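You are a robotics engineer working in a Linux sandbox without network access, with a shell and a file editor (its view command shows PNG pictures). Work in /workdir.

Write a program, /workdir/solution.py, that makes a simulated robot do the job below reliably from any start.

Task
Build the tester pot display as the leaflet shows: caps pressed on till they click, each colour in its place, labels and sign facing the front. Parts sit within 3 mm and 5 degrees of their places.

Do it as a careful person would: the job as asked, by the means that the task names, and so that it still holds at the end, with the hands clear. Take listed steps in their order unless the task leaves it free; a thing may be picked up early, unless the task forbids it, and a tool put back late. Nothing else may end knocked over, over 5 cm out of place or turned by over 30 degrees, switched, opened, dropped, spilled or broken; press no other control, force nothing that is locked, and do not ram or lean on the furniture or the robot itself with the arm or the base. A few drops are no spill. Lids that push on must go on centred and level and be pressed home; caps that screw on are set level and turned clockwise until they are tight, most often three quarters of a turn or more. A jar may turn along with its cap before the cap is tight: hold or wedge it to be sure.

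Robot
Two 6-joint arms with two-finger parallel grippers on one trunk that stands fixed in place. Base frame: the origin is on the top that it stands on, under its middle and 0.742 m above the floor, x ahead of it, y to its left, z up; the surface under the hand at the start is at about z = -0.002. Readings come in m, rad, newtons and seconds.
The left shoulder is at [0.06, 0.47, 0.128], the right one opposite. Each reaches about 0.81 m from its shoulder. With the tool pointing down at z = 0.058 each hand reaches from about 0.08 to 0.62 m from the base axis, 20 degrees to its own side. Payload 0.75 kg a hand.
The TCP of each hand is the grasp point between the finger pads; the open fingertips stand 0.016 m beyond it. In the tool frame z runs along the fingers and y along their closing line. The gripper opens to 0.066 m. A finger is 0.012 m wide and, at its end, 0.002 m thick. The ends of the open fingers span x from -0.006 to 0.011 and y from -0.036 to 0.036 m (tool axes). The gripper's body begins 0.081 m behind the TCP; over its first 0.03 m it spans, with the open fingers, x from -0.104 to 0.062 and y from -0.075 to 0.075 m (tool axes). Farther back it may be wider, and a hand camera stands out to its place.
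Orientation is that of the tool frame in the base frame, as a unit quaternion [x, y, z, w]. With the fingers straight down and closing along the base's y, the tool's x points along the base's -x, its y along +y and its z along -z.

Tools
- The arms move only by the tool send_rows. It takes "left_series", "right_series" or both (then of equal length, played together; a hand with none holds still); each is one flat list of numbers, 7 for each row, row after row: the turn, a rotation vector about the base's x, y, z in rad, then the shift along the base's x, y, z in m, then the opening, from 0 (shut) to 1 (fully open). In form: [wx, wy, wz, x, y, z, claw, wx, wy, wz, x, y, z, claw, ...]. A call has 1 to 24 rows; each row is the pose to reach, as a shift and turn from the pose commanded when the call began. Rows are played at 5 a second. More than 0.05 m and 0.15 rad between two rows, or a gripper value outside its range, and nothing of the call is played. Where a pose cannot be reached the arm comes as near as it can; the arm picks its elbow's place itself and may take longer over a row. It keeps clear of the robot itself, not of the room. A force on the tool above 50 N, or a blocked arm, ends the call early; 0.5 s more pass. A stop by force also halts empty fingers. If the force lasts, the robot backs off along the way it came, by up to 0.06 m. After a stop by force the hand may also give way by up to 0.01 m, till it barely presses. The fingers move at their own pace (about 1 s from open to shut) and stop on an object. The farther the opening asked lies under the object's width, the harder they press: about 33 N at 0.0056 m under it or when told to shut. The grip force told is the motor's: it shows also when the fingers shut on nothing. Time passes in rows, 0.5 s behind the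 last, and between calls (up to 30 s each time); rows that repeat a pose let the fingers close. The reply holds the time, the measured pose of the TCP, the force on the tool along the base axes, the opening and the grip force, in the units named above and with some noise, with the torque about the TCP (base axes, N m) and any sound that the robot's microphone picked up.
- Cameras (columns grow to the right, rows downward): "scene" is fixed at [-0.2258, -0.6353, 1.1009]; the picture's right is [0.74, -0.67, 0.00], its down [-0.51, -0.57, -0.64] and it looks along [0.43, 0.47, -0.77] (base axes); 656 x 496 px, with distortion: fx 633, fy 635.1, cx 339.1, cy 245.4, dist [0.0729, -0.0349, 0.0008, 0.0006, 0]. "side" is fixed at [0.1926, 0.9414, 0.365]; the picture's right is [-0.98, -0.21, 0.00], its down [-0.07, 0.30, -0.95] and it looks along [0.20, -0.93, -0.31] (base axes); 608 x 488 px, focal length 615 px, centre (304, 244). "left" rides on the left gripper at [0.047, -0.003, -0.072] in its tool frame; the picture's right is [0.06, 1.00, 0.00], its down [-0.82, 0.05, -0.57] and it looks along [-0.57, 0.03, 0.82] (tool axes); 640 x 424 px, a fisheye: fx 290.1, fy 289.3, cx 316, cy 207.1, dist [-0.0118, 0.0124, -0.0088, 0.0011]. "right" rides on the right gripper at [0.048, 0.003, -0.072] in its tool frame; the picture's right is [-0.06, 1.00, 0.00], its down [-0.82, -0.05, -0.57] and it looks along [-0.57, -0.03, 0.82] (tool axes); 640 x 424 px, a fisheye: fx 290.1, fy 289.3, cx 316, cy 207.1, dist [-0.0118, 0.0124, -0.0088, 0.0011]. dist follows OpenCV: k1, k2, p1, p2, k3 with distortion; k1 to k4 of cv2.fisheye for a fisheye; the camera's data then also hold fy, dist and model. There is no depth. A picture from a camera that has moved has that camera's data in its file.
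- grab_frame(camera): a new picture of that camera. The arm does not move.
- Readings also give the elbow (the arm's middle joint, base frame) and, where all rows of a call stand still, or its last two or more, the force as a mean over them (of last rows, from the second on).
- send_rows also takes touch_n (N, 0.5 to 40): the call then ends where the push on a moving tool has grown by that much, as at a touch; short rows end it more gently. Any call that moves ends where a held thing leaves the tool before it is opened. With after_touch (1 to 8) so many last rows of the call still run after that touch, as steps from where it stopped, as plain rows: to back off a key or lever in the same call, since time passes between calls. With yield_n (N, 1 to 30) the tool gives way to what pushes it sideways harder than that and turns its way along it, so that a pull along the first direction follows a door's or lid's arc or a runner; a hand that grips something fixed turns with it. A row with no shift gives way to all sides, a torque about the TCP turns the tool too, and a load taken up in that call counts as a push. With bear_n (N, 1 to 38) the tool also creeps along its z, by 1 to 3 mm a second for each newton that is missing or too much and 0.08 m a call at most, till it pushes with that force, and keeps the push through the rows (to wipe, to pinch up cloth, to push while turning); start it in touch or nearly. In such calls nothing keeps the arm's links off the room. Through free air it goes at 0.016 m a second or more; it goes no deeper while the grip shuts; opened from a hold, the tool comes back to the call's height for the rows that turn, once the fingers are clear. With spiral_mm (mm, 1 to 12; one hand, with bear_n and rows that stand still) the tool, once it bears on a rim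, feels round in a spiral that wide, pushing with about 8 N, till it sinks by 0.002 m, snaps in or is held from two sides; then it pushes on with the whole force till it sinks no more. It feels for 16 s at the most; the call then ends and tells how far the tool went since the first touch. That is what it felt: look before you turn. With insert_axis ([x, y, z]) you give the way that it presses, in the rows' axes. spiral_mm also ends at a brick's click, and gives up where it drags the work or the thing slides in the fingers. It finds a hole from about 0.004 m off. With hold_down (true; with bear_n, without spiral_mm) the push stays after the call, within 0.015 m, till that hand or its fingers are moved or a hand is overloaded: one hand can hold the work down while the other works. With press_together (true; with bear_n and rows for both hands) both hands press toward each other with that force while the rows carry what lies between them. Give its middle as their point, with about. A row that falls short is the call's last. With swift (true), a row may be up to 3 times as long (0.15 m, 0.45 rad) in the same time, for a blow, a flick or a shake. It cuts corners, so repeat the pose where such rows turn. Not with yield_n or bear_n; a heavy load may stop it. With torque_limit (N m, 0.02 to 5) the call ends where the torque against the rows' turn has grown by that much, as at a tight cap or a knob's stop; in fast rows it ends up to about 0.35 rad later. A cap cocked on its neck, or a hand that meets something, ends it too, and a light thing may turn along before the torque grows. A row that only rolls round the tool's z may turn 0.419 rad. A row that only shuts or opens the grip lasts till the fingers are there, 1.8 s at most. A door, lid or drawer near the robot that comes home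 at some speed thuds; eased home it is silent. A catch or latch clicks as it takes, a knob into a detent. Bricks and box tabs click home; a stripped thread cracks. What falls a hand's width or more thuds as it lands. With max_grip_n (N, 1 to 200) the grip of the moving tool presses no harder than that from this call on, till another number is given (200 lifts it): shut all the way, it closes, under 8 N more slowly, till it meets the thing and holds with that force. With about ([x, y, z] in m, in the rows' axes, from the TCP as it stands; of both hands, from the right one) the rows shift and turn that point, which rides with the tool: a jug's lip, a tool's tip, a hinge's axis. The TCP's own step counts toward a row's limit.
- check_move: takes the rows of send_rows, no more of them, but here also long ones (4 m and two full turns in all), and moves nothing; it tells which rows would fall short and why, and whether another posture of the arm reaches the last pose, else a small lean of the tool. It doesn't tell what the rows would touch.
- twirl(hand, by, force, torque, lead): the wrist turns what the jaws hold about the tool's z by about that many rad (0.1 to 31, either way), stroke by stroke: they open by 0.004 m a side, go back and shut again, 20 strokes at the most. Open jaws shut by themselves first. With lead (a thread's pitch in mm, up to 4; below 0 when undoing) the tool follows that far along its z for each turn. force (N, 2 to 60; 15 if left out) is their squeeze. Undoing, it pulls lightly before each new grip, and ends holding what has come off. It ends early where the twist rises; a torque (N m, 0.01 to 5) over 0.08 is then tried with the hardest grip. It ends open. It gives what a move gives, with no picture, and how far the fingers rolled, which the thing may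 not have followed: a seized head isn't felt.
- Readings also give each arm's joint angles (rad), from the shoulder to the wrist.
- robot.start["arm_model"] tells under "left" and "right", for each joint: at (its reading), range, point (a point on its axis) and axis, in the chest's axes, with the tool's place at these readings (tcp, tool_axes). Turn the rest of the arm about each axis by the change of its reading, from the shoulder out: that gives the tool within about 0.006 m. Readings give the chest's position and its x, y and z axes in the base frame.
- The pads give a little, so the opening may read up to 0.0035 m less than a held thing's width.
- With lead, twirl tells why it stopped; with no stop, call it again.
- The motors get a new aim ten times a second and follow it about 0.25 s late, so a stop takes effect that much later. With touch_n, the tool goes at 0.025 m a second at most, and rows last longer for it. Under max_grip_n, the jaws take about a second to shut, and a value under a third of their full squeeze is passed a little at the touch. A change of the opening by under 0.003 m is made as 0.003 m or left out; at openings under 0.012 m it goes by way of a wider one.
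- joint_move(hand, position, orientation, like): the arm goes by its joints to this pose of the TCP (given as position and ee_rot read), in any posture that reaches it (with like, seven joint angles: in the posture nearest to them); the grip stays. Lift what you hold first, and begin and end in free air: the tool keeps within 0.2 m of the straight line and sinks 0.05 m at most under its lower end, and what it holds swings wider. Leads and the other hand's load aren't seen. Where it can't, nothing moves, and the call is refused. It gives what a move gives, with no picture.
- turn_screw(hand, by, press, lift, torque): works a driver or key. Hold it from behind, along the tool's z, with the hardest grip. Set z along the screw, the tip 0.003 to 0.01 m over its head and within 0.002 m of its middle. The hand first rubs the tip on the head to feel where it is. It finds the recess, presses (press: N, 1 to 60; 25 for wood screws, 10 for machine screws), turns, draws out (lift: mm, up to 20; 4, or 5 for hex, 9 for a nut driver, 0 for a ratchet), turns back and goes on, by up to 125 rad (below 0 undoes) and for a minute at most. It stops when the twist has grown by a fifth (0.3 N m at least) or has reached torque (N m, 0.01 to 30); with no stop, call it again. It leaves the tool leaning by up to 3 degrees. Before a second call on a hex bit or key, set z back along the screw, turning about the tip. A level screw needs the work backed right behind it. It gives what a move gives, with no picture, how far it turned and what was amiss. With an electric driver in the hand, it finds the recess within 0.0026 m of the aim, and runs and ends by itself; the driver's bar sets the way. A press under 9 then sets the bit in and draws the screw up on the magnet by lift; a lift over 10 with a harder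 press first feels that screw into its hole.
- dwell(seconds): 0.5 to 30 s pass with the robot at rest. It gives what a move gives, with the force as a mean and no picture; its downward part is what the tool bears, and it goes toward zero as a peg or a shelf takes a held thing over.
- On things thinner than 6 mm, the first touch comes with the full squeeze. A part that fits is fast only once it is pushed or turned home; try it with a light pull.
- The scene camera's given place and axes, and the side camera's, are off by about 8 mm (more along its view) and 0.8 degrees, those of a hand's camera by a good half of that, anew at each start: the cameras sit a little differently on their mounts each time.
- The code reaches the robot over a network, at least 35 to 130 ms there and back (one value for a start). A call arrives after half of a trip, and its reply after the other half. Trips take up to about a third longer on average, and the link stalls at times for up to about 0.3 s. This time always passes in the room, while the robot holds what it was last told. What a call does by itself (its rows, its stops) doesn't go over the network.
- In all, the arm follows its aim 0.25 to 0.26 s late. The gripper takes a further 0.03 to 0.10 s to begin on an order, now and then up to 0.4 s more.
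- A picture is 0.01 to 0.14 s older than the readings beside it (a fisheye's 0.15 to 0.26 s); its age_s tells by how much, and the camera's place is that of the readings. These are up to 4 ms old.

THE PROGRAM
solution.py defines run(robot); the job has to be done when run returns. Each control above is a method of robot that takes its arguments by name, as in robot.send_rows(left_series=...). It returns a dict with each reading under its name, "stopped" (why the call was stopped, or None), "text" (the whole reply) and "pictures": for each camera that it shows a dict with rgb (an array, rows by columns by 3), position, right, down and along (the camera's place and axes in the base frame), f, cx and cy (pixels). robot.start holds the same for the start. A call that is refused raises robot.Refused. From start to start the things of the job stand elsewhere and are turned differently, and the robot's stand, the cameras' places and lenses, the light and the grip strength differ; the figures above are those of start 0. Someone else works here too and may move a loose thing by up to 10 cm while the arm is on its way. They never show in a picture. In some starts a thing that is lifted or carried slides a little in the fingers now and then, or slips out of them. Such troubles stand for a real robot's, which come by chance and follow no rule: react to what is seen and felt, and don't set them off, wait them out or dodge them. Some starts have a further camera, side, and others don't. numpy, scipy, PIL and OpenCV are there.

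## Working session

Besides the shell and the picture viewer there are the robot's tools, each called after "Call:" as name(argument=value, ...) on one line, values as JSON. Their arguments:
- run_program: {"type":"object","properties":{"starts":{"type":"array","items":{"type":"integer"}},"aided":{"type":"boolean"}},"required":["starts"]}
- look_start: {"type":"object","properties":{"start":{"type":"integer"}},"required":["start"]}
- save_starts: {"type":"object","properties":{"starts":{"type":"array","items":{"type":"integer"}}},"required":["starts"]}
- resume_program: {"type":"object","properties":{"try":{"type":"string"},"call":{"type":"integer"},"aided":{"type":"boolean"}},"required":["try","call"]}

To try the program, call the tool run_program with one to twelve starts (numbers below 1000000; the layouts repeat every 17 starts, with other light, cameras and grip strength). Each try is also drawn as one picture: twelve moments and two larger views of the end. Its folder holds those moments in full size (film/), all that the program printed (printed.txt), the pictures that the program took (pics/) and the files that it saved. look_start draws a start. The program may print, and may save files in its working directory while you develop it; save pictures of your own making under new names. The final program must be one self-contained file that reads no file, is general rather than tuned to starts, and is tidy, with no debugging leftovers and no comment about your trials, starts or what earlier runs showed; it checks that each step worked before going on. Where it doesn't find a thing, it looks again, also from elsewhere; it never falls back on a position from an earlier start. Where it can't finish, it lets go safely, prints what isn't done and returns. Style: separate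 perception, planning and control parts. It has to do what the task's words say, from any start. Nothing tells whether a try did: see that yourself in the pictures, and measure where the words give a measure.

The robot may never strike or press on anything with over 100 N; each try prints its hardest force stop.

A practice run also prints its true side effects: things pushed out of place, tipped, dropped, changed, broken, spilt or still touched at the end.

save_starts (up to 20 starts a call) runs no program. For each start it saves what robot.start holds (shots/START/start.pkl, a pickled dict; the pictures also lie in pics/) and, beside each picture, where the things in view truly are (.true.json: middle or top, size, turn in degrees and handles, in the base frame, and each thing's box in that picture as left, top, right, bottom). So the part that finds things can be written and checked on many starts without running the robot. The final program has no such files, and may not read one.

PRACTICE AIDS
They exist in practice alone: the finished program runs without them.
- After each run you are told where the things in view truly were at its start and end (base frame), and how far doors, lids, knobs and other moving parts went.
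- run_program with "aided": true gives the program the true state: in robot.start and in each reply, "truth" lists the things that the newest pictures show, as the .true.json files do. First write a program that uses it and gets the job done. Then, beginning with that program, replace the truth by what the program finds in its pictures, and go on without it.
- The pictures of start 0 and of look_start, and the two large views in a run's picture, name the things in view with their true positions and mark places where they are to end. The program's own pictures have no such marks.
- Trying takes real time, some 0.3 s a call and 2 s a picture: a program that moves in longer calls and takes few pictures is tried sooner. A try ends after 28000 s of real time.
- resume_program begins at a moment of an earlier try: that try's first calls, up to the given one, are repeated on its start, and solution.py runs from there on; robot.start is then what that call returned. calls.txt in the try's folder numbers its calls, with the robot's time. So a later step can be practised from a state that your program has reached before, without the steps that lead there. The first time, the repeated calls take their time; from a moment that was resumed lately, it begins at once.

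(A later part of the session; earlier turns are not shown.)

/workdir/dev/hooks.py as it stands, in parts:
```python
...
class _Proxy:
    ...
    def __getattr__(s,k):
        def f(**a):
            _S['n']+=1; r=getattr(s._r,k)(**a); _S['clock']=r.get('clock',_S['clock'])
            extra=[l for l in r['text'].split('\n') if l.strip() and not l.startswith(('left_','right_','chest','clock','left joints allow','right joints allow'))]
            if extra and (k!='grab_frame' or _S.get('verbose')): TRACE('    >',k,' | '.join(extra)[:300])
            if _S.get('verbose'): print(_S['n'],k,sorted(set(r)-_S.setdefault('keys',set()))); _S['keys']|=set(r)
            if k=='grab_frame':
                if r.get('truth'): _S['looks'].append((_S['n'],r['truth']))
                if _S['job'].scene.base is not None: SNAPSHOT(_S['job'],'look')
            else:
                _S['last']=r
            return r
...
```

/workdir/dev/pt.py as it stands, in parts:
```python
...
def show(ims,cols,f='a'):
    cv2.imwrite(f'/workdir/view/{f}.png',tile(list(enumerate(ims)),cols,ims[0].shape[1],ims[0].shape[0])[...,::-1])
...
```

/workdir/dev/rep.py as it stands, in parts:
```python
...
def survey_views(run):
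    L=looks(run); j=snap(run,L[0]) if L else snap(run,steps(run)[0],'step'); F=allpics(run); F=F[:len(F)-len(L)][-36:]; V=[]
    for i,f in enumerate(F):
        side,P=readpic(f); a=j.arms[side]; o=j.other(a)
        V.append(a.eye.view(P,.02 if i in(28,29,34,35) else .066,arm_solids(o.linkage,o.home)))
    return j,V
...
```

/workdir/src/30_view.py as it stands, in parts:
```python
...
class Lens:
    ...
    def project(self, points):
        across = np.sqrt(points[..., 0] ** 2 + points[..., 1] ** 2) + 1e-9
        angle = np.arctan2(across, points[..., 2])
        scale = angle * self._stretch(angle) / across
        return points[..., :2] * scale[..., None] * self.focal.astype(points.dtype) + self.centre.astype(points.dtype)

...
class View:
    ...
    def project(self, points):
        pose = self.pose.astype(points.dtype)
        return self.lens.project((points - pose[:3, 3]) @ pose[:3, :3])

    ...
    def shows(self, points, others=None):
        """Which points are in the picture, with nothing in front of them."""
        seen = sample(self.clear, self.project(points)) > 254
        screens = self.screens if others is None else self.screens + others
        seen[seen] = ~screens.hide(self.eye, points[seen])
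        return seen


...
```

```bash
cd /workdir; cut -c1-200 runs/033_start4/trace.txt | head -40; echo; head -4 runs/032_start4/trace.txt | cut -c1-200
```

```text
163 262s stock ['short post'] []
163 262s   traces short post 0.38 [549.8 31.8 -3.7] 91 0.38 [557.3 -22.9 -4.2] 88 0.37 [548.9 51.0 -5.2] 89
177 317s   traces short post 0.22 [553.4 31.1 -7.0] 89 0.22 [541.1 65.0 8.7] 96 0.21 [562.4 -44.8 -6.5] 89
191 342s   traces short post 0.21 [544.1 43.6 6.2] 85 0.19 [545.5 32.5 7.1] 90 0.19 [538.4 73.4 9.0] 105
205 366s   traces short post 0.23 [708.7 259.8 4.5] 89 0.18 [711.6 280.8 -1.3] 86 0.18 [689.2 241.4 21.8] 95
217 382s   traces short post 0.33 [705.7 275.2 4.6] 92 0.29 [713.3 202.9 4.1] 91 0.26 [526.1 162.4 -4.2] 1
229 399s   traces short post 0.22 [711.4 258.4 -0.9] 85 0.21 [688.3 241.0 20.2] 93 0.21 [702.5 305.8 5.3] 88
244 427s   traces short post 0.22 [529.2 153.3 3.1] 83 0.17 [496.4 121.7 -5.4] 0 0.16 [533.2 111.8 2.3] 84
258 454s   traces short post 0.23 [687.8 272.3 23.5] 90 0.21 [688.2 294.8 20.4] 95 0.20 [692.8 238.7 22.8] 91
271 474s   traces short post 0.25 [660.9 206.4 18.0] 90 0.25 [665.0 290.6 -1.0] 83 0.22 [660.4 226.5 18.9] 94
283 493s   traces short post 0.24 [706.3 250.3 6.5] 92 0.18 [695.5 270.5 14.0] 86 0.17 [699.5 280.5 0.1] 90
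295 509s   traces short post 0.24 [706.2 255.9 4.9] 89 0.24 [702.1 287.4 5.3] 92 0.21 [673.4 261.3 4.7] 89
307 526s   traces short post 0.13 [534.6 169.7 33.4] 92 0.10 [613.0 171.3 29.8] 91 0.09 [537.6 194.8 16.1] 87
320 548s   traces short post 0.30 [274.6 565.1 64.5] 166 0.27 [290.0 566.5 -4.6] 0 0.27 [445.5 570.2 41.5] 92
332 568s   traces short post 0.25 [286.1 550.9 31.3] 91 0.22 [304.9 555.9 33.7] 90 0.20 [295.4 574.2 4.3] 92
344 586s   traces short post 0.20 [462.0 615.5 5.1] 96 0.16 [433.8 645.6 38.8] 90 0.15 [461.1 596.5 7.0] 97
356 605s   traces short post 0.25 [387.6 539.5 21.8] 94 0.24 [313.9 535.8 32.7] 90 0.22 [244.1 550.7 31.5] 87
370 631s   traces short post 0.22 [563.6 -57.2 -5.3] 81 0.21 [478.1 11.4 20.4] 95 0.21 [474.5 29.6 22.6] 97
384 655s   traces short post 0.27 [544.2 17.1 4.3] 93 0.27 [543.4 15.1 4.9] 90 0.27 [541.3 41.3 4.2] 90
399 682s   traces short post 0.22 [468.9 0.7 0.2] 89 0.22 [461.7 21.2 -0.6] 87 0.18 [473.9 35.8 19.9] 96
413 705s   traces short post 0.26 [373.5 40.9 4.6] 90 0.25 [395.1 46.7 4.7] 90 0.20 [298.9 21.5 4.8] 91
425 724s   traces short post 0.35 [58.5 62.4 4.6] 91 0.33 [68.1 69.6 14.6] 101 0.32 [68.2 -1.1 4.2] 80
438 753s   traces short post 0.19 [59.5 60.0 4.6] 90 0.18 [62.7 42.7 3.7] 86 0.18 [71.0 -16.6 6.2] 96
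450 773s   traces short post 0.28 [222.9 298.6 -0.2] 84 0.26 [199.6 295.1 0.4] 85 0.26 [296.7 306.3 5.3] 98
462 793s   traces short post 0.25 [344.3 398.1 5.7] 86 0.24 [353.7 320.8 8.5] 89 0.20 [310.8 429.2 17.4] 87
475 814s   traces short post 0.32 [390.4 531.6 15.5] 90 0.30 [309.9 522.0 19.4] 97 0.29 [177.6 517.4 3.2] 85
487 834s   traces short post 0.29 [393.3 531.5 13.3] 88 0.28 [344.7 529.0 20.5] 90 0.26 [313.8 520.7 13.8] 90
493 850s     > send_rows left hand out of reach, approached as far as the arm can: row 13 (row 13: the arm would meet the robot's body; short by 0.004 m and 0.122 rad)
497 854s     > send_rows left hand out of reach, approached as far as the arm can: row 6 (row 6: the arm would meet the robot's body; short by 0.008 m and 0.105 rad)
498 854s REFUSED it found no way there; nothing moved

163 262s stock ['short post'] []
163 262s   traces short post 0.36 [558.0 -21.3 -4.9] 88 0.35 [551.4 27.7 -4.5] 85 0.34 [556.2 -4.5 -5.4] 84
177 318s   traces short post 0.20 [546.7 6.8 2.7] 86 0.20 [541.6 63.3 8.4] 95 0.20 [544.6 39.8 3.0] 92
194 350s   traces short post 0.20 [549.3 -14.3 23.4] 95 0.19 [547.6 14.3 6.4] 89 0.18 [543.8 35.8 6.9] 93
```

```bash
cd /workdir && grep -v "lower\|display\|misfit\|label\|snapshot" runs/033_start12/trace.txt | grep -v "track \(red\|orange\|yellow\|green\)" | awk '/traces/{n++; if(n>6 && $6<0.39) next} {print}' | cut -c1-170 | head -90
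```

```text
167 267s stock ['short post'] []
167 267s   traces short post 0.41 [584.1 -372.9 7.6] 89 0.40 [580.1 -340.7 7.5] 88 0.39 [589.7 -422.6 7.8] 89
180 321s   traces short post 0.28 [595.4 -432.0 14.3] 87 0.28 [591.0 -414.5 16.9] 90 0.28 [589.3 -385.1 29.7] 87
193 344s   traces short post 0.27 [589.7 -415.6 7.3] 89 0.23 [563.0 -316.6 21.9] 91 0.20 [576.3 -431.0 18.6] 93
205 365s   traces short post 0.24 [567.3 -287.4 19.9] 92 0.23 [574.6 -316.7 11.0] 82 0.22 [568.6 -283.2 14.4] 84
217 382s   traces short post 0.49 [417.4 -489.0 70.6] 179 0.47 [409.7 -511.5 -5.2] 0 0.42 [422.9 -471.2 72.6] 179
230 405s   traces short post 0.22 [413.2 -464.5 12.3] 90 0.22 [354.0 -461.9 38.6] 94 0.21 [375.2 -457.6 37.6] 96
268 473s   traces short post 0.49 [564.0 -345.1 31.7] 90 0.45 [570.0 -408.8 34.1] 91 0.45 [563.0 -334.2 31.5] 89
422 741s   traces short post 0.39 [344.8 -415.9 24.3] 91 0.39 [422.7 -407.9 27.7] 96 0.35 [257.1 -125.5 1.9] 89
509 901s     > send_rows right hand out of reach, approached as far as the arm can: row 17 (row 17: the arm would meet the robot's body; short by 0.009 m and 0.14 rad)
510 902s     > joint_move stops so far: 1 | stopped (right hand): the arm was blocked (hand on the robot's body); the commanded pose is now the measured one
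511 907s     > send_rows stops so far: 1
512 908s     > send_rows stops so far: 1
513 909s     > joint_move stops so far: 1
514 910s     > dwell stops so far: 1
516 915s     > send_rows stops so far: 1
517 916s     > joint_move stops so far: 1
518 917s     > dwell stops so far: 1
520 922s     > send_rows stops so far: 1
521 922s     > joint_move stops so far: 1
522 927s     > send_rows stops so far: 1
523 928s     > joint_move stops so far: 1
524 929s     > dwell stops so far: 1
526 937s     > send_rows stops so far: 1
527 938s     > joint_move stops so far: 1
528 941s     > send_rows stops so far: 1
529 942s     > joint_move stops so far: 1
530 943s     > dwell stops so far: 1
532 948s     > send_rows stops so far: 1
533 949s     > joint_move stops so far: 1
534 950s     > dwell stops so far: 1
536 955s     > send_rows stops so far: 1
537 958s     > send_rows stops so far: 1
538 959s     > joint_move stops so far: 1
539 960s     > dwell stops so far: 1
541 967s     > send_rows stops so far: 1
542 969s     > send_rows stops so far: 1
543 970s     > joint_move stops so far: 1
544 972s     > dwell stops so far: 1
546 977s     > send_rows stops so far: 1
547 978s     > send_rows stops so far: 1
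548 979s     > joint_move stops so far: 1
549 980s     > dwell stops so far: 1
551 986s     > send_rows stops so far: 1
552 988s     > send_rows stops so far: 1
553 989s     > joint_move stops so far: 1
554 994s     > send_rows stops so far: 1
555 994s     > joint_move stops so far: 1
556 996s     > dwell stops so far: 1
558 1002s     > send_rows stops so far: 1
559 1003s     > joint_move stops so far: 1
560 1004s     > dwell stops so far: 1
562 1010s     > send_rows stops so far: 1
563 1010s     > joint_move stops so far: 1
564 1014s     > send_rows stops so far: 1
565 1015s     > joint_move stops so far: 1
566 1016s     > dwell stops so far: 1
568 1021s     > send_rows stops so far: 1
569 1022s     > joint_move stops so far: 1
570 1023s     > dwell stops so far: 1
572 1029s     > send_rows stops so far: 1
573 1030s     > joint_move stops so far: 1
574 1031s     > dwell stops so far: 1
576 1037s     > send_rows stops so far: 1
577 1038s     > joint_move stops so far: 1
578 1042s     > send_rows stops so far: 1
579 1042s     > joint_move stops so far: 1
580 1044s     > dwell stops so far: 1
582 1048s     > send_rows stops so far: 1
583 1048s     > joint_move stops so far: 1
584 1050s     > dwell stops so far: 1
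586 1056s     > send_rows stops so far: 1
587 1057s     > joint_move stops so far: 1
588 1058s     > dwell stops so far: 1
590 1063s     > send_rows stops so far: 1
591 1064s     > joint_move stops so far: 1
592 1065s     > dwell stops so far: 1
594 1071s     > send_rows stops so far: 1
595 1074s     > send_rows stops so far: 1
596 1075s     > joint_move stops so far: 1
597 1076s     > dwell stops so far: 1
599 1081s     > send_rows stops so far: 1
600 1082s     > joint_move stops so far: 1
601 1083s     > dwell stops so far: 1
603 1088s     > send_rows stops so far: 1
604 1089s     > joint_move stops so far: 1
605 1090s     > dwell stops so far: 1
607 1096s     > send_rows stops so far: 1
608 1096s     > joint_move stops so far: 1
609 1102s     > send_rows stops so far: 1
```

```bash
cd /workdir && sed -i "s/'left joints allow','right joints allow'/'left joints allow','right joints allow','stops so far'/" dev/hooks.py; grep -v "display\|misfit\|label\|snapshot\|far: [0-9]*$" runs/033_start12/trace.txt | awk '/STEP short/{f=1} f' | awk '/traces/{if($6<0.42) next} {print}' | cut -c1-140 | grep -v lower | head -44; cd dev; cat > t13.py <<'EOF'
from rep import *
ims=[]
for run,p in(('033_start4',[.568,-.555,.035]),('033_start12',[.254,-.372,.016])):
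    j,V=survey_views(run); p=np.array([p]); V=sorted([v for v in V if v.shows(p)[0]],key=lambda v:np.linalg.norm(v.eye-p)); print(run,[round(np.linalg.norm(v.eye-p),2) for v in V])
    for v in V[:4]:
        x,y=v.project(p)[0]; ims.append(cv2.resize(cv2.getRectSubPix(v.rgb,(150,120),(float(x),float(y))),None,fx=2,fy=2,interpolation=cv2.INTER_CUBIC))
show(ims,4)
EOF
python t13.py
```

```text
1506 2590s STEP short post right 0.1   tilt 0
1511 2601s   track short post score 0.48 (0.62 0.36 0.69) moved [0.2 0.0 0.1 -0.2 0.0 0.0]
1515 2605s   track short post score 0.52 (0.67 0.40 0.68) moved [-0.3 0.2 0.4 0.0 0.1 -0.0]
1517 2608s   gap 18.6 hold off [-0.6 -0.5 -0.2 0.2 -0.1 -0.3]
1523 2618s   held 0.86 0.86 54 [-0.0 0.0 -0.4 -0.6 0.4 0.0] [-0.0 0.0 -0.5 -0.6 0.3 0.0] 
1527 2622s   held 0.85 0.85 54 [0.0 0.0 -0.1 -0.0 -0.0 0.0] [0.0 0.0 -0.1 -0.0 -0.0 0.0] 
1536 2629s   held 0.70 0.61 54 [0.0 -0.0 0.1 0.0 0.3 -0.0] [-0.3 0.1 -1.6 -0.0 -4.2 0.0] 
1536 2629s   height [-0.2]
1542 2636s STEP short post right 4.2 stage  tilt 70
1546 2644s   track short post score 0.43 (0.51 0.36 0.62) moved [-1.9 -2.7 -2.9 -0.3 3.1 0.0]
1550 2649s   track short post score 0.27 (0.32 0.23 0.63) moved [-0.8 -3.0 -3.0 1.9 0.2 -0.0]
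1553 2653s SETBACK the short post is not where it was
1670 2861s   traces short post 0.44 [558.1 -333.9 30.2] 91 0.43 [555.5 -321.4 31.3] 94 0.43 [560.9 -336.9 27.8] 94
1827 3134s   traces short post 0.54 [294.9 -390.8 -4.1] 83 0.45 [265.7 -372.8 29.5] 92 0.44 [265.4 -374.6 27.4] 91
1993 3450s   traces short post 0.50 [225.1 377.3 15.6] 101 0.49 [289.0 385.8 7.2] 82 0.48 [297.6 390.4 0.6] 84
2066 3572s   traces short post 0.53 [229.6 584.1 24.8] 91 0.42 [287.6 591.9 23.5] 91 0.39 [211.1 588.5 20.4] 89
2103 3632s SETBACK the short post was not found
2166 3730s   traces short post 0.52 [223.0 583.1 25.3] 89 0.43 [214.2 585.5 22.9] 92 0.43 [285.9 588.5 24.0] 88
2216 3812s   traces short post 0.43 [383.0 650.1 13.7] 83 0.38 [307.2 639.3 18.6] 90 0.32 [381.3 628.0 3.3] 89
2268 3901s   traces short post 0.47 [229.2 384.6 6.4] 95 0.47 [209.7 385.0 0.2] 86 0.44 [285.7 388.8 2.2] 86
2516 4346s STEP short post right 5.2 stage  tilt 70
2521 4361s   track short post score 0.62 (0.78 0.49 0.52) moved [-2.6 0.4 -1.2 3.1 0.4 -0.0]
2525 4365s   track short post score 0.58 (0.73 0.47 0.67) moved [2.6 0.1 0.7 -0.0 -4.8 -0.0]
2528 4368s   gap 18.6 hold off [0.6 1.1 0.3 0.4 -3.5 0.7]
2535 4381s   held 0.60 0.60 55 [-0.1 0.1 2.8 -0.0 5.0 0.1] [-0.1 0.1 2.8 -0.0 5.7 0.1] 
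2539 4385s   held 0.62 0.44 53 [-0.4 -0.0 0.0 0.0 2.4 -0.5] [2.8 -0.0 0.7 0.0 3.4 -0.6] 
2546 4390s   held 0.47 0.59 53 [0.7 0.2 -2.3 0.1 -3.1 -0.8] [-2.5 0.1 -0.6 0.0 2.1 -0.4] SLID
2546 4390s   height [19.0]
2552 4397s   held 0.59 0.60 42 [-0.3 0.0 -0.1 -0.0 1.2 0.1] [-0.3 0.0 -0.2 -0.0 1.9 0.1] 
2559 4403s   held 0.60 0.60 44 [-2.0 0.1 -0.4 -0.0 0.5 0.0] [-2.2 0.1 -0.4 -0.0 1.1 0.1] 
2559 4403s   height [18.5]
2565 4410s   held 0.61 0.62 44 [-0.3 0.0 -0.1 -0.0 0.6 0.1] [-0.9 0.0 0.2 -0.0 1.3 0.0] 
2572 4416s   held 0.61 0.64 45 [-0.5 -0.0 0.2 -0.0 0.7 0.4] [-0.7 -0.0 0.5 -0.0 0.5 0.3] 
2572 4416s   height [19.4]
2578 4422s   held 0.60 0.63 47 [-0.2 -0.0 0.3 -0.0 -0.4 0.1] [-0.1 -0.0 0.3 0.0 -0.6 0.0] 
2585 4428s   held 0.62 0.63 47 [0.0 0.0 -0.0 -0.0 0.0 0.1] [0.1 0.0 -0.0 -0.0 -0.1 0.1] 
2585 4428s   height [20.4]
2591 4435s   held 0.62 0.63 47 [-0.1 0.0 -0.0 -0.0 0.2 0.1] [-0.1 0.0 -0.0 -0.0 0.1 0.1] 
2593 4437s     > joint_move stops so far: 2, the hardest at 50 N | stopped (right hand): the force on the tool passed its limit at 50 N (the
2593 4437s SETBACK the right arm was stopped: stopped (right hand): the force on the tool passed its limit at 50 N (the readings are from af
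2594 4438s     > joint_move stops so far: 2, the hardest at 50 N
2595 4439s     > joint_move stops so far: 2, the hardest at 50 N
2596 4440s     > send_rows stops so far: 2, the hardest at 50 N
2597 4446s     > send_rows stops so far: 2, the hardest at 50 N
033_start4 [np.float64(0.42), np.float64(0.43), np.float64(0.63), np.float64(0.66), np.float64(0.74), np.float64(0.76), np.float64(0.79), np.float64(0.96), np.float64(1.05)]
033_start12 [np.float64(0.27), np.float64(0.27), np.float64(0.27), np.float64(0.27), np.float64(0.34), np.float64(0.35), np.float64(0.4), np.float64(0.41), np.float64(0.45), np.float64(0.55), np.float64(0.58), np.float64(0.8), np.float64(0.8), np.float64(0.84)]
```

View /workdir/view/a.png

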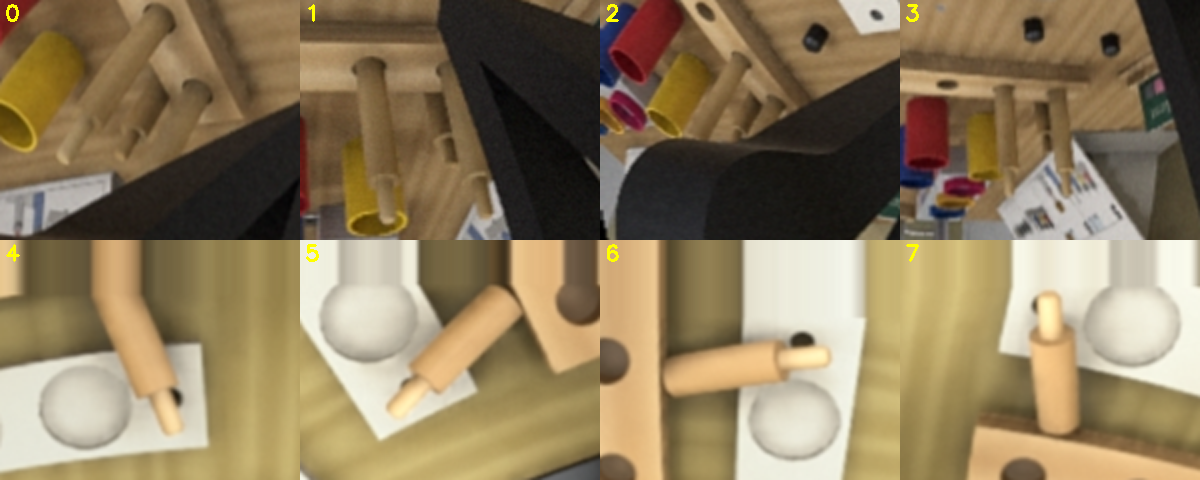

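```bash
cd /workdir && wc -l src/*.py && ls runs | tail -20
```

```text
   152 src/10_geometry.py
   177 src/20_solids.py
   173 src/25_kit.py
    67 src/27_kinds.py
   264 src/30_view.py
   133 src/40_search.py
   179 src/42_calibration.py
   368 src/45_scene.py
    70 src/48_leaflet.py
    76 src/50_grips.py
   289 src/55_planner.py
   196 src/60_arm.py
   201 src/70_worker.py
   281 src/80_job.py
  2626 total
032_start3
032_start4
032_start8
033_start10
033_start12
033_start4
033_start6
033_start7
033_start9
fake
fake1
fake10
fake2
fake3
fake4
fake5
fake6
fake7
fake8
fake9
```

```bash
cd /workdir && cat src/80_job.py
```

```text
# ======================================================================================
# Control: the job
# ======================================================================================

class Job(Worker):
    STATIONS = ((0.25, 0.36, (1.2, -0.2, -1.6, -2.8)), (0.42, 0.30, (-2.8, -1.5, 0, 1.5)),
                (0.30, 0.08, (1.3, 0, -1.4, -2.8)))
    BASE_VIEWS = ((0, 0, 0.01), (1.3, 0.3, 0.09), (-1.3, 0.3, 0.09), (0, 0.55, 0.16), (2.5, 0, 0.04), (-2.5, 0, 0.04))
    LOOKOUTS = [(x, y) for x in (0.2, 0.48) for y in (-0.45, -0.22, 0.0, 0.22, 0.45)]
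    MOST_TRIES = 7

    def __init__(self, robot):
        super().__init__(robot)
        self.steps, self.placed = leaflet_steps(), {}
        self.tries, self.shunned = Counter(), []
        self.base_moved = self.reviewed = False

    # ---- the first look round, from above everything

    def tour(self, arm, tools):
        views = []
        for joints in arm.linkage.solve(np.array(tools)):
            if arm.linkage.allows(joints):
                arm.follow([joints])
                views.append(self.look(arm))
        return views

    def leave(self, arm):
        arm.follow([arm.home])
        arm.parked = True

    def round_the_base(self, arm, centre):
        outward = np.arctan2(*(centre - arm.linkage.shoulder[:2])[::-1])
        for yaw, tilt, distance in self.BASE_VIEWS:
            tools = np.array([shift(*centre) @ turn(2, outward) @ shift(-back) @ turn(2, yaw)
                              @ hand_pose(0.04 - distance, 0, 0.18, 0, tilt) for back in (0.05, 0.08, 0.11, 0.14)])
            yield tools[arm.linkage.allows(arm.linkage.solve(tools)).argmax()]

    def survey(self):
        for arm in self.arms.values():
            arm.relax()
            self.leave(arm)
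        views = []
        for arm in self.arms.values():
            sign = arm.stated.sign
            seen = self.tour(arm, [hand_pose(x, sign * y, 0.22, sign * yaw, 0.25)
                                   for x, y, yaws in self.STATIONS for yaw in yaws])
            self.leave(arm)
            arm.eye.balance(seen)
            arm.eye.sight_fingers(seen[:5], search=True)
            views += [arm.eye.place(view) for view in seen]
        base = glimpse_base(views)
        if base is None:
            raise Setback("the base was not found")
        for arm in self.arms.values():
            tools = list(self.round_the_base(arm, base[:2, 3]))
            views += self.tour(arm, tools[:-2])
            arm.set_gap(20 * MM)
            views += self.tour(arm, tools[-2:])
            arm.opening = 1.0
            self.leave(arm)
        self.scene.set_base(calibrate_on_base({side: arm.eye for side, arm in self.arms.items()}, views, base))
        self.scene.take_stock(views)
        self.scene.map_table(views)
        TRACE("stock", [thing.name for thing in self.scene.lost], [pot.name for pot in self.scene.of(POT) if not pot.faced])  #dev
        for thing in list(self.scene.lost):
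            self.follow_traces(thing, views, WORKSPACE) or self.seek(thing)

    # ---- looking again

    def look_over(self, x, y, half):
        return self.inspect(lattice((-1, 0, 1), (-1, 0, 1), [0]) * half / MM + [x, y, self.scene.table + 40 * MM], 0.25, count=3)

    def follow_traces(self, thing, views, area):
        """Take a close look at whatever might be a lost thing; tells whether it was found."""
        tried = []
        for score, pose in self.scene.traces(thing, views, area):
            middle = carry(pose, thing.kind.middle)
            if score < 0.4 * thing.kind.sure or len(tried) == 3 or any(np.linalg.norm(middle - each) < 25 * MM for each in tried):
                continue
            tried.append(middle)
            self.scene.regain(thing, pose)
            with suppress(Setback):
                close = self.inspect(carry(pose, thing.kind.skin[::5]), 0.13 + thing.kind.reach, count=3, without=[thing])
                for score, thing.pose in self.scene.traces(thing, close, Area(*middle[:2], 40 * MM), [pose])[:1]:
                    if score > thing.kind.sure:
                        self.scene.note_stand(thing)
                        self.scene.tell_ends(thing, close)
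                        return True
            self.scene.lose(thing)
        return False

    def seek(self, thing):
        """Look for a lost thing: round where it was last seen, then all over the table."""
        spots = self.LOOKOUTS
        if thing.pose is not None:
            last = thing.middle[:2]
            spots = [last] + sorted(spots, key=lambda spot: np.linalg.norm(spot - last))
        for spot in spots:
            with suppress(Setback):
                if self.follow_traces(thing, self.look_over(*spot, 0.1), Area(*spot, 0.2)):
                    return

    def find_label(self, pot):
        views = []
        while not pot.faced and pot.upright:
            if len(views) >= 6:
                raise Missing(pot)
            views = self.inspect(carry(pot.pose, POT.skin[::3]), 0.16, count=2, without=[pot], earlier=views)
            fit, _ = self.scene.resight(pot, views)
            if fit.support < 0.42:
                raise Missing(pot)
            pot.pose = fit.pose
            self.scene.tell_ends(pot, views)
            self.scene.face(pot, views)

    # ---- the leaflet's steps

    def part_for(self, step):
        for thing in [thing for thing in self.scene.lost if thing.name == step.name]:
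            self.seek(thing)
        goal = (self.scene.base.pose @ step.seat)[:3, 3]
        loose = [thing for thing in self.scene.things if thing.name == step.name and thing.seat is None]
        if not loose:
            self.tries[step] += 2
            raise Setback(f"the {step.name} was not found")
        return min(loose, key=lambda thing: np.linalg.norm(thing.middle - goal))

    def fetch(self, step):
        """Get a step's part into a hand, held so that it can go to its seat."""
        thing = self.part_for(step)
        for _ in range(4):
            if thing.kind is POT:
                self.find_label(thing)
            plan = self.planner.transfer(thing, self.scene.base.pose @ step.seat, self.shunned)
            TRACE("STEP", step.name, plan.side, "%.1f" % plan.cost, "stage" * (plan.stage is not None), "air" * (plan.other_hold is not None), "tilt %.0f" % ((np.pi - lean(plan.hold)) / DEG))  #dev
            arm = self.arms[plan.side]
            self.shunned.append((plan.side, thing.pose @ plan.hold))
            self.pick(arm, thing, plan.hold)
            if plan.stage is None:
                return arm
            if plan.other_hold is None:
                self.set_down(arm, plan.stage)
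                continue
            self.hand_over(arm, plan.stage, plan.other_hold)
            if thing.kind is not POT or thing.faced:
                return self.other(arm)
            self.put_aside(self.other(arm))
        raise Setback(f"the {thing.name} could not be taken the right way")

    def carry_out(self, step):
        arm = next((arm for arm in self.arms.values() if arm.held), None) or self.fetch(step)
        thing, clicks = arm.held, arm.clicks
        thing.seat = self.insert(arm, step)
        thing.pose, self.placed[step] = self.scene.base.pose @ thing.seat, thing
        thing.checked = thing.kind is not POT and (thing.kind is not CAP or arm.clicks > clicks)
        self.confirm([thing], [self.look(arm)], 2.5 * MM)

    def confirm(self, things, views, tolerance):
        """Make sure that parts sit in their places; whatever seems not to gets a second look."""
        for thing, (_, miss) in zip(things, self.scene.sight_seated(things, views)):
            if miss > tolerance:
                close = self.inspect(carry(thing.pose, thing.kind.skin[::3]), 0.12 + thing.kind.reach, count=2, without=[thing])
                pose, miss = self.scene.sight_seated([thing], close)[0]
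                if miss > tolerance and self.undo(thing, pose):
                    raise Setback(f"the {thing.name} does not sit right") if np.isfinite(miss) else Missing(thing)

    def undo(self, thing, pose):
        """Have a part placed anew, unless others rest on it."""
        step = next(step for step, placed in self.placed.items() if placed is thing)
        later = [each.kind for each in self.steps[self.steps.index(step):] if each in self.placed]
        if thing.kind is not POT and (set(later) != {thing.kind} or thing.kind is CAP and thing.checked):
            print(f"The {thing.name} seems to sit a little off its place.")
            return False
        del self.placed[step]
        thing.pose, thing.seat, self.reviewed = pose, None, False
        return True

    def press_home(self, cap):
        self.press_cap(cap)
        if not cap.checked:
            self.confirm([cap], self.inspect(carry(cap.pose, CAP.skin), 0.14, without=[cap]), 2.5 * MM)
            raise Setback("the cap has not clicked")

    def check_labels(self, pots):
        """Look at some pots from the front, and have those turned whose labels are off."""
        out = np.array([[np.sin(angle), -np.cos(angle), 0] for angle in (-LABEL_ANGLE, 0, LABEL_ANGLE)])
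        points = np.vstack([carry(pot.pose, (POT_RADIUS + MM) * out + 25 * MM * UP) for pot in pots])
        normals = np.tile(out @ self.scene.base.pose[:3, :3].T, (len(pots), 1))
        views = self.inspect(points, 0.16, normals, count=3)
        self.confirm(pots, views, 3 * MM)
        for pot in pots:
            turned, pot.checked = self.scene.label_turn(pot, views), True
            self.tries[pot] += 1
            if turned is not None and abs(turned) > (1.7 + 0.8 * self.tries[pot]) * DEG:
                self.undo(pot, pot.pose @ turn(2, turned))

    def review(self):
        """A last look at the whole display."""
        things = list(self.placed.values())
        points = np.array([carry(thing.pose, thing.kind.middle + [0, -23 * MM, 0]) for thing in things])
        front = np.tile(-self.scene.base.pose[:3, 1], (len(points), 1))
        self.confirm(things, self.inspect(points, 0.26, front, count=3), 4 * MM)
        self.reviewed = True

    # ---- the order of work

    def next_task(self):
        """What has to be done next, as a method and its arguments; None once all is done."""
        step = next((step for step in self.steps if step not in self.placed), None)
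        caps, pots = ([thing for thing in self.placed.values() if thing.kind is kind and not thing.checked]
                      for kind in (CAP, POT))
        if self.scene.base is None:
            return self.survey,
        if self.base_moved:
            return self.find_base,
        if caps:
            return self.press_home, caps[0]
        if pots and (step is None or step.kind is not POT):
            return self.check_labels, tuple(pots)
        if step:
            return self.carry_out, step
        return None if self.reviewed else (self.review,)

    def find_base(self):
        self.scene.find_display(self.look_over(*self.scene.base.pose[:2, 3], 0.15))
        self.base_moved = False

    def recover(self, setback):
        """After a setback, note what is no longer where it was, and free the hands unless they can go on."""
        missing = getattr(setback, "thing", None)
        self.base_moved |= missing is not None and missing is self.scene.base
        if missing is not None and missing is not self.scene.base and not missing.held:
            self.scene.lose(missing)
        for arm in self.arms.values():
            arm.relax()
            if arm.held:
                arm.set_gap(0)
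                if not arm.grips(arm.held):
                    self.scene.lose(arm.held)
                    arm.held = None
                elif not self.base_moved and arm.held.kind is not SIGN:
                    self.put_aside(arm)

    def put_aside(self, arm):
        self.set_down(arm, self.planner.place_aside(arm.side))

    def build(self):
        while task := self.next_task():
            self.scene.base is None or SNAPSHOT(self)  #dev
            self.tries[task[-1]] += 1
            if self.tries[task[-1]] > self.MOST_TRIES:
                return
            try:
                task[0](*task[1:])
                self.shunned.clear()
            except Setback as setback:
                print(f"Setback: {setback}.")
                TRACE("SETBACK", setback)  #dev
                with suppress(Setback):
                    self.recover(setback)

    def finish(self):
        """Let go of anything still held, clear the hands, and tell what is not done."""
        for arm in self.arms.values():
            with suppress(Setback):
                if arm.held:
                    self.put_aside(arm)
            with suppress(Setback):
                self.park(arm)
        undone = [step.name for step in self.steps if step not in self.placed or not self.placed[step].checked]
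        print("Not done: " + ", ".join(undone) + "." if undone else "The display is built.")


def run(robot):
    job = Job(robot)
    job = RESTORE(job)  #dev
    job.build()
    job.finish()
```

```bash
cd /workdir && cat src/60_arm.py
```

```text
# ======================================================================================
# Control: one arm
# ======================================================================================

class Arm:
    """Moves one arm along joint paths, making up for its calibration errors and joint friction."""

    ROWS_PER_CALL = 24
    LEAST_MOVES = np.array([0.8, 1, 1, 2, 2, 2]) / 1000
    COMPLIANCE = 1 / np.array([150, 250, 350, 50, 150, 50])

    def __init__(self, robot, side):
        self.robot, self.side = robot, side
        self.eye = Eye(robot.start, side)
        self.stated = self.eye.stated_linkage
        self.home = self.stated.solve(hand_pose(0.24, 0.5 * self.stated.sign, 0.25, 0.15 * self.stated.sign))
        self.held = self.hold = self.read_joints = self.gap = self.force = None
        self.parked, self.opening, self.clicks = False, 1.0, 0
        self.overshoots = np.zeros((3, 6))
        self.note(robot.start)
        self.aim = self.read_joints

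    # ---- what the arm reports

    def note(self, reading):
        self.read_joints = self.stated.solve(tool_reading(reading, self.side))
        self.gap = reading[self.side + "_finger_gap"]
        self.force = np.array(reading[self.side + "_contact_force"])
        self.clicks += any(sound in str(reading.get("heard")) for sound in ("snap", "click"))

    @property
    def linkage(self):
        return self.eye.linkage

    @property
    def joints(self):
        return self.read_joints + self.eye.offsets

    @property
    def tool(self):
        return self.linkage.tool(self.joints)

    def grips(self, thing):
        return -4.5 * MM < self.gap - GRIPS[thing.kind].width < 2 * MM and self.gap > 0.8 * MM

    def look(self, screens):
        """A picture, taken once the arm has come to rest."""
        self.note(self.robot.dwell(seconds=0.5))
        picture = self.robot.grab_frame(camera=self.side)["pictures"][self.side]
        self.eye.read_mount(picture, self.read_joints)
        view = self.eye.view(picture, self.gap, screens)
        self.read_joints = view.read_joints
        return view

    # ---- commands

    def arrive(self, aim, reading):
        self.note(reading)
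        self.aim = self.read_joints if reading["stopped"] else aim
        if self.held:
            self.held.pose = self.tool @ invert(self.hold)
        if reading["stopped"]:
            raise Setback(f"the {self.side} arm was stopped: {reading['stopped']}")

    def play(self, aims):
        """Send joint aims as rows."""
        for first in range(0, len(aims), self.ROWS_PER_CALL):
            chunk = np.array(aims[first:first + self.ROWS_PER_CALL])
            origin, tools = self.stated.tool(self.aim), self.stated.tool(chunk)
            turns = Rotation.from_matrix(tools[:, :3, :3] @ origin[:3, :3].T).as_rotvec()
            rows = np.c_[turns, tools[:, :3, 3] - origin[:3, 3], np.full(len(chunk), self.opening)]
            self.arrive(chunk[-1], self.robot.send_rows(**{self.side + "_series": rows.ravel().tolist()}))

    def jump(self, aim):
        """Give an aim close by. It is absolute, and so undoes the errors that rows, being relative, gather."""
        tool, (waist, shoulder, elbow, roll, pitch, spin) = self.stated.tool(aim), aim
        try:
            self.arrive(aim, self.robot.joint_move(hand=self.side, position=tool[:3, 3].tolist(),
                                                   orientation=Rotation.from_matrix(tool[:3, :3]).as_quat().tolist(),
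                                                   like=[waist, shoulder, 0.0, elbow, roll, pitch, spin]))
        except self.robot.Refused as refusal:  #dev
            TRACE("REFUSED", refusal); self.play([aim])  #dev
        except self.robot.Refused:
            self.play([aim])

    def set_gap(self, gap):
        self.opening = float(np.clip(gap / FULL_GAP, 0, 1))
        self.play([self.aim] * 3)

    # ---- friction

    def slack(self, joints):
        """Middle and half width of the band round its aim in which friction lets each joint rest."""
        load = self.linkage.weight_torques(joints)
        middle = np.array([0, 4 + 3.6 * load[1], 1.7 * load[2], 17 * load[3], 1 + 5 * load[4], 0])
        half = np.array([2.8, 10 + 1.6 * abs(load[1]), 2.3 * abs(load[2]), 1.9, 3.3, 2.8])
        return middle / 1000 + self.eye.offsets, half / 1000

    def aim_for(self, joints, ways):
        """The aim that takes each joint to its angle, coming up (1), down (-1) or staying (0)."""
        middle, half = self.slack(joints)
        overshoot = np.where(ways == 0, self.overshoots[1:].mean(0), self.overshoots[ways, np.arange(6)])
        return joints - middle + ways * half - overshoot

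    def ways(self, move):
        return np.sign(move).astype(int) * (np.abs(move) > self.LEAST_MOVES)

    def relax(self):
        """Stay in place, and push on nothing."""
        self.jump(self.aim_for(self.joints, np.zeros(6, int)))

    # ---- long moves

    def pace(self, path, speed):
        """Postures, one for each row, that run along a joint path with a soft start and end."""
        fine = np.vstack([np.linspace(a, b, 8, endpoint=False) for a, b in zip(path, path[1:])] + [path[-1]])
        tools = self.linkage.tool(fine)
        shifts = np.linalg.norm(np.diff(tools[:, :3, 3], axis=0), axis=1)
        turns = Rotation.from_matrix(tools[1:, :3, :3] @ np.swapaxes(tools[:-1, :3, :3], 1, 2)).magnitude()
        swings = np.abs(np.diff(fine, axis=0)).max(1)
        time = np.r_[0, np.cumsum(np.max([shifts * 5 / speed, turns / 0.125, swings / 0.2], 0) + 1e-9)]
        steps = np.r_[0.15, 0.4, np.ones(int(time[-1])), 0.45, 0.15]
        moments = np.cumsum(steps) / steps.sum() * time[-1]
        return np.stack([np.interp(moments, time, angles) for angles in fine.T], 1)

    def drive(self, postures):
        """Go through postures, with more rows wherever two lie too far apart for one."""
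        rows, last, ways = [self.aim], self.joints, np.zeros(6, int)
        for posture in postures:
            moving = self.ways(posture - last)
            last, ways = np.where(moving, posture, last), np.where(moving, moving, ways)
            aim = self.aim_for(last, ways)
            step = to_twist(invert(self.stated.tool(rows[-1])) @ self.stated.tool(aim))
            count = int(max(np.linalg.norm(step[:3]) / 0.048, np.linalg.norm(step[3:]) / 0.145)) + 1
            rows.extend(np.linspace(rows[-1], aim, count + 1)[1:])
        self.parked = False
        self.play(rows[1:])
        if np.linalg.norm((self.linkage.tool(postures[-1]) - self.tool)[:3, 3]) > 25 * MM:
            self.relax()
            raise Setback(f"the {self.side} arm did not get where it was sent")
        self.jump(rows[-1])

    def follow(self, vias, speed=0.2):
        """Go along straight lines of the joints, slowing down at each corner."""
        corners = [self.joints, *vias]
        if vias:
            self.drive([posture for leg in zip(corners, corners[1:]) for posture in self.pace(leg, speed)])

    def line_to(self, tool, speed=0.06):
        path = np.clip(self.linkage.solve(blend(self.tool, tool, 6)), Linkage.LOWEST - 0.1, Linkage.HIGHEST + 0.1)
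        if np.abs(path - self.joints).max() > 1.2:
            raise Setback(f"the {self.side} arm cannot go straight from here")
        self.drive(self.pace([self.joints, *path], speed))

    # ---- short moves

    def creep(self, tool, points, free=True):
        """One short move that takes some points of the tool to their places, above all sideways.

        In free air, what each joint then misses tells how far its friction differs from what was expected.
        """
        before, now = self.joints, self.tool
        level = shift(z=(carry(now, points) - carry(tool, points))[:, 2].mean()) @ tool
        jacobians = [self.linkage.jacobian(before, point) for point in points]
        slopes = np.vstack([jacobian[:3] for jacobian in jacobians] + [jacobians[0][3:], np.eye(6)])
        misses = np.r_[(carry(level, points) - carry(now, points)).ravel(), to_twist(level @ invert(now))[3:], np.zeros(6)]
        stride = max(0.004, 4 * np.abs(misses[:-9]).max())
        scales = np.r_[np.tile([0.4 * MM, 0.4 * MM, 1.5 * MM], len(points)), [0.008] * 3, [stride] * 6]
        move = np.linalg.lstsq(slopes / scales[:, None], misses / scales, rcond=None)[0]
        move += self.linkage.solve(tool) - self.linkage.solve(level)
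        if np.abs(move).max() > 0.25:
            raise Setback(f"the {self.side} arm is too far from where it should be")
        ways = self.ways(move)
        self.jump(self.aim_for(before + move, ways))
        if free:
            self.overshoots[ways, np.arange(6)] += 0.35 * np.clip(self.joints - before - move, -0.005, 0.005)
            self.overshoots *= 0.95

    def bear_down(self, point, spot, most):
        """Press a point of the tool down on a spot, harder and harder, until something clicks; then ease off."""
        aims, clicks, idle = [self.aim], self.clicks, self.force[2]
        while self.clicks == clicks and self.force[2] - idle < most and len(aims) < 20:
            miss = spot - carry(self.tool, point)
            if miss[2] > 4 * MM or np.linalg.norm(miss[:2]) > 5 * MM:
                break
            jacobian = self.linkage.jacobian(self.joints, point)
            step = -4.0 * jacobian[2] * self.COMPLIANCE
            step[[0, 3, 4]] += 0.7 * np.linalg.lstsq(jacobian[:2, [0, 3, 4]], miss[:2], rcond=0.05)[0]
            aims.append(self.aim + step)
            self.jump(aims[-1])
            TRACE("  bear", (carry(self.tool, point) - spot) / MM, self.force)  #dev
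        for aim in aims[:-2:2][::-1]:
            self.jump(aim)
        return self.clicks > clicks
```

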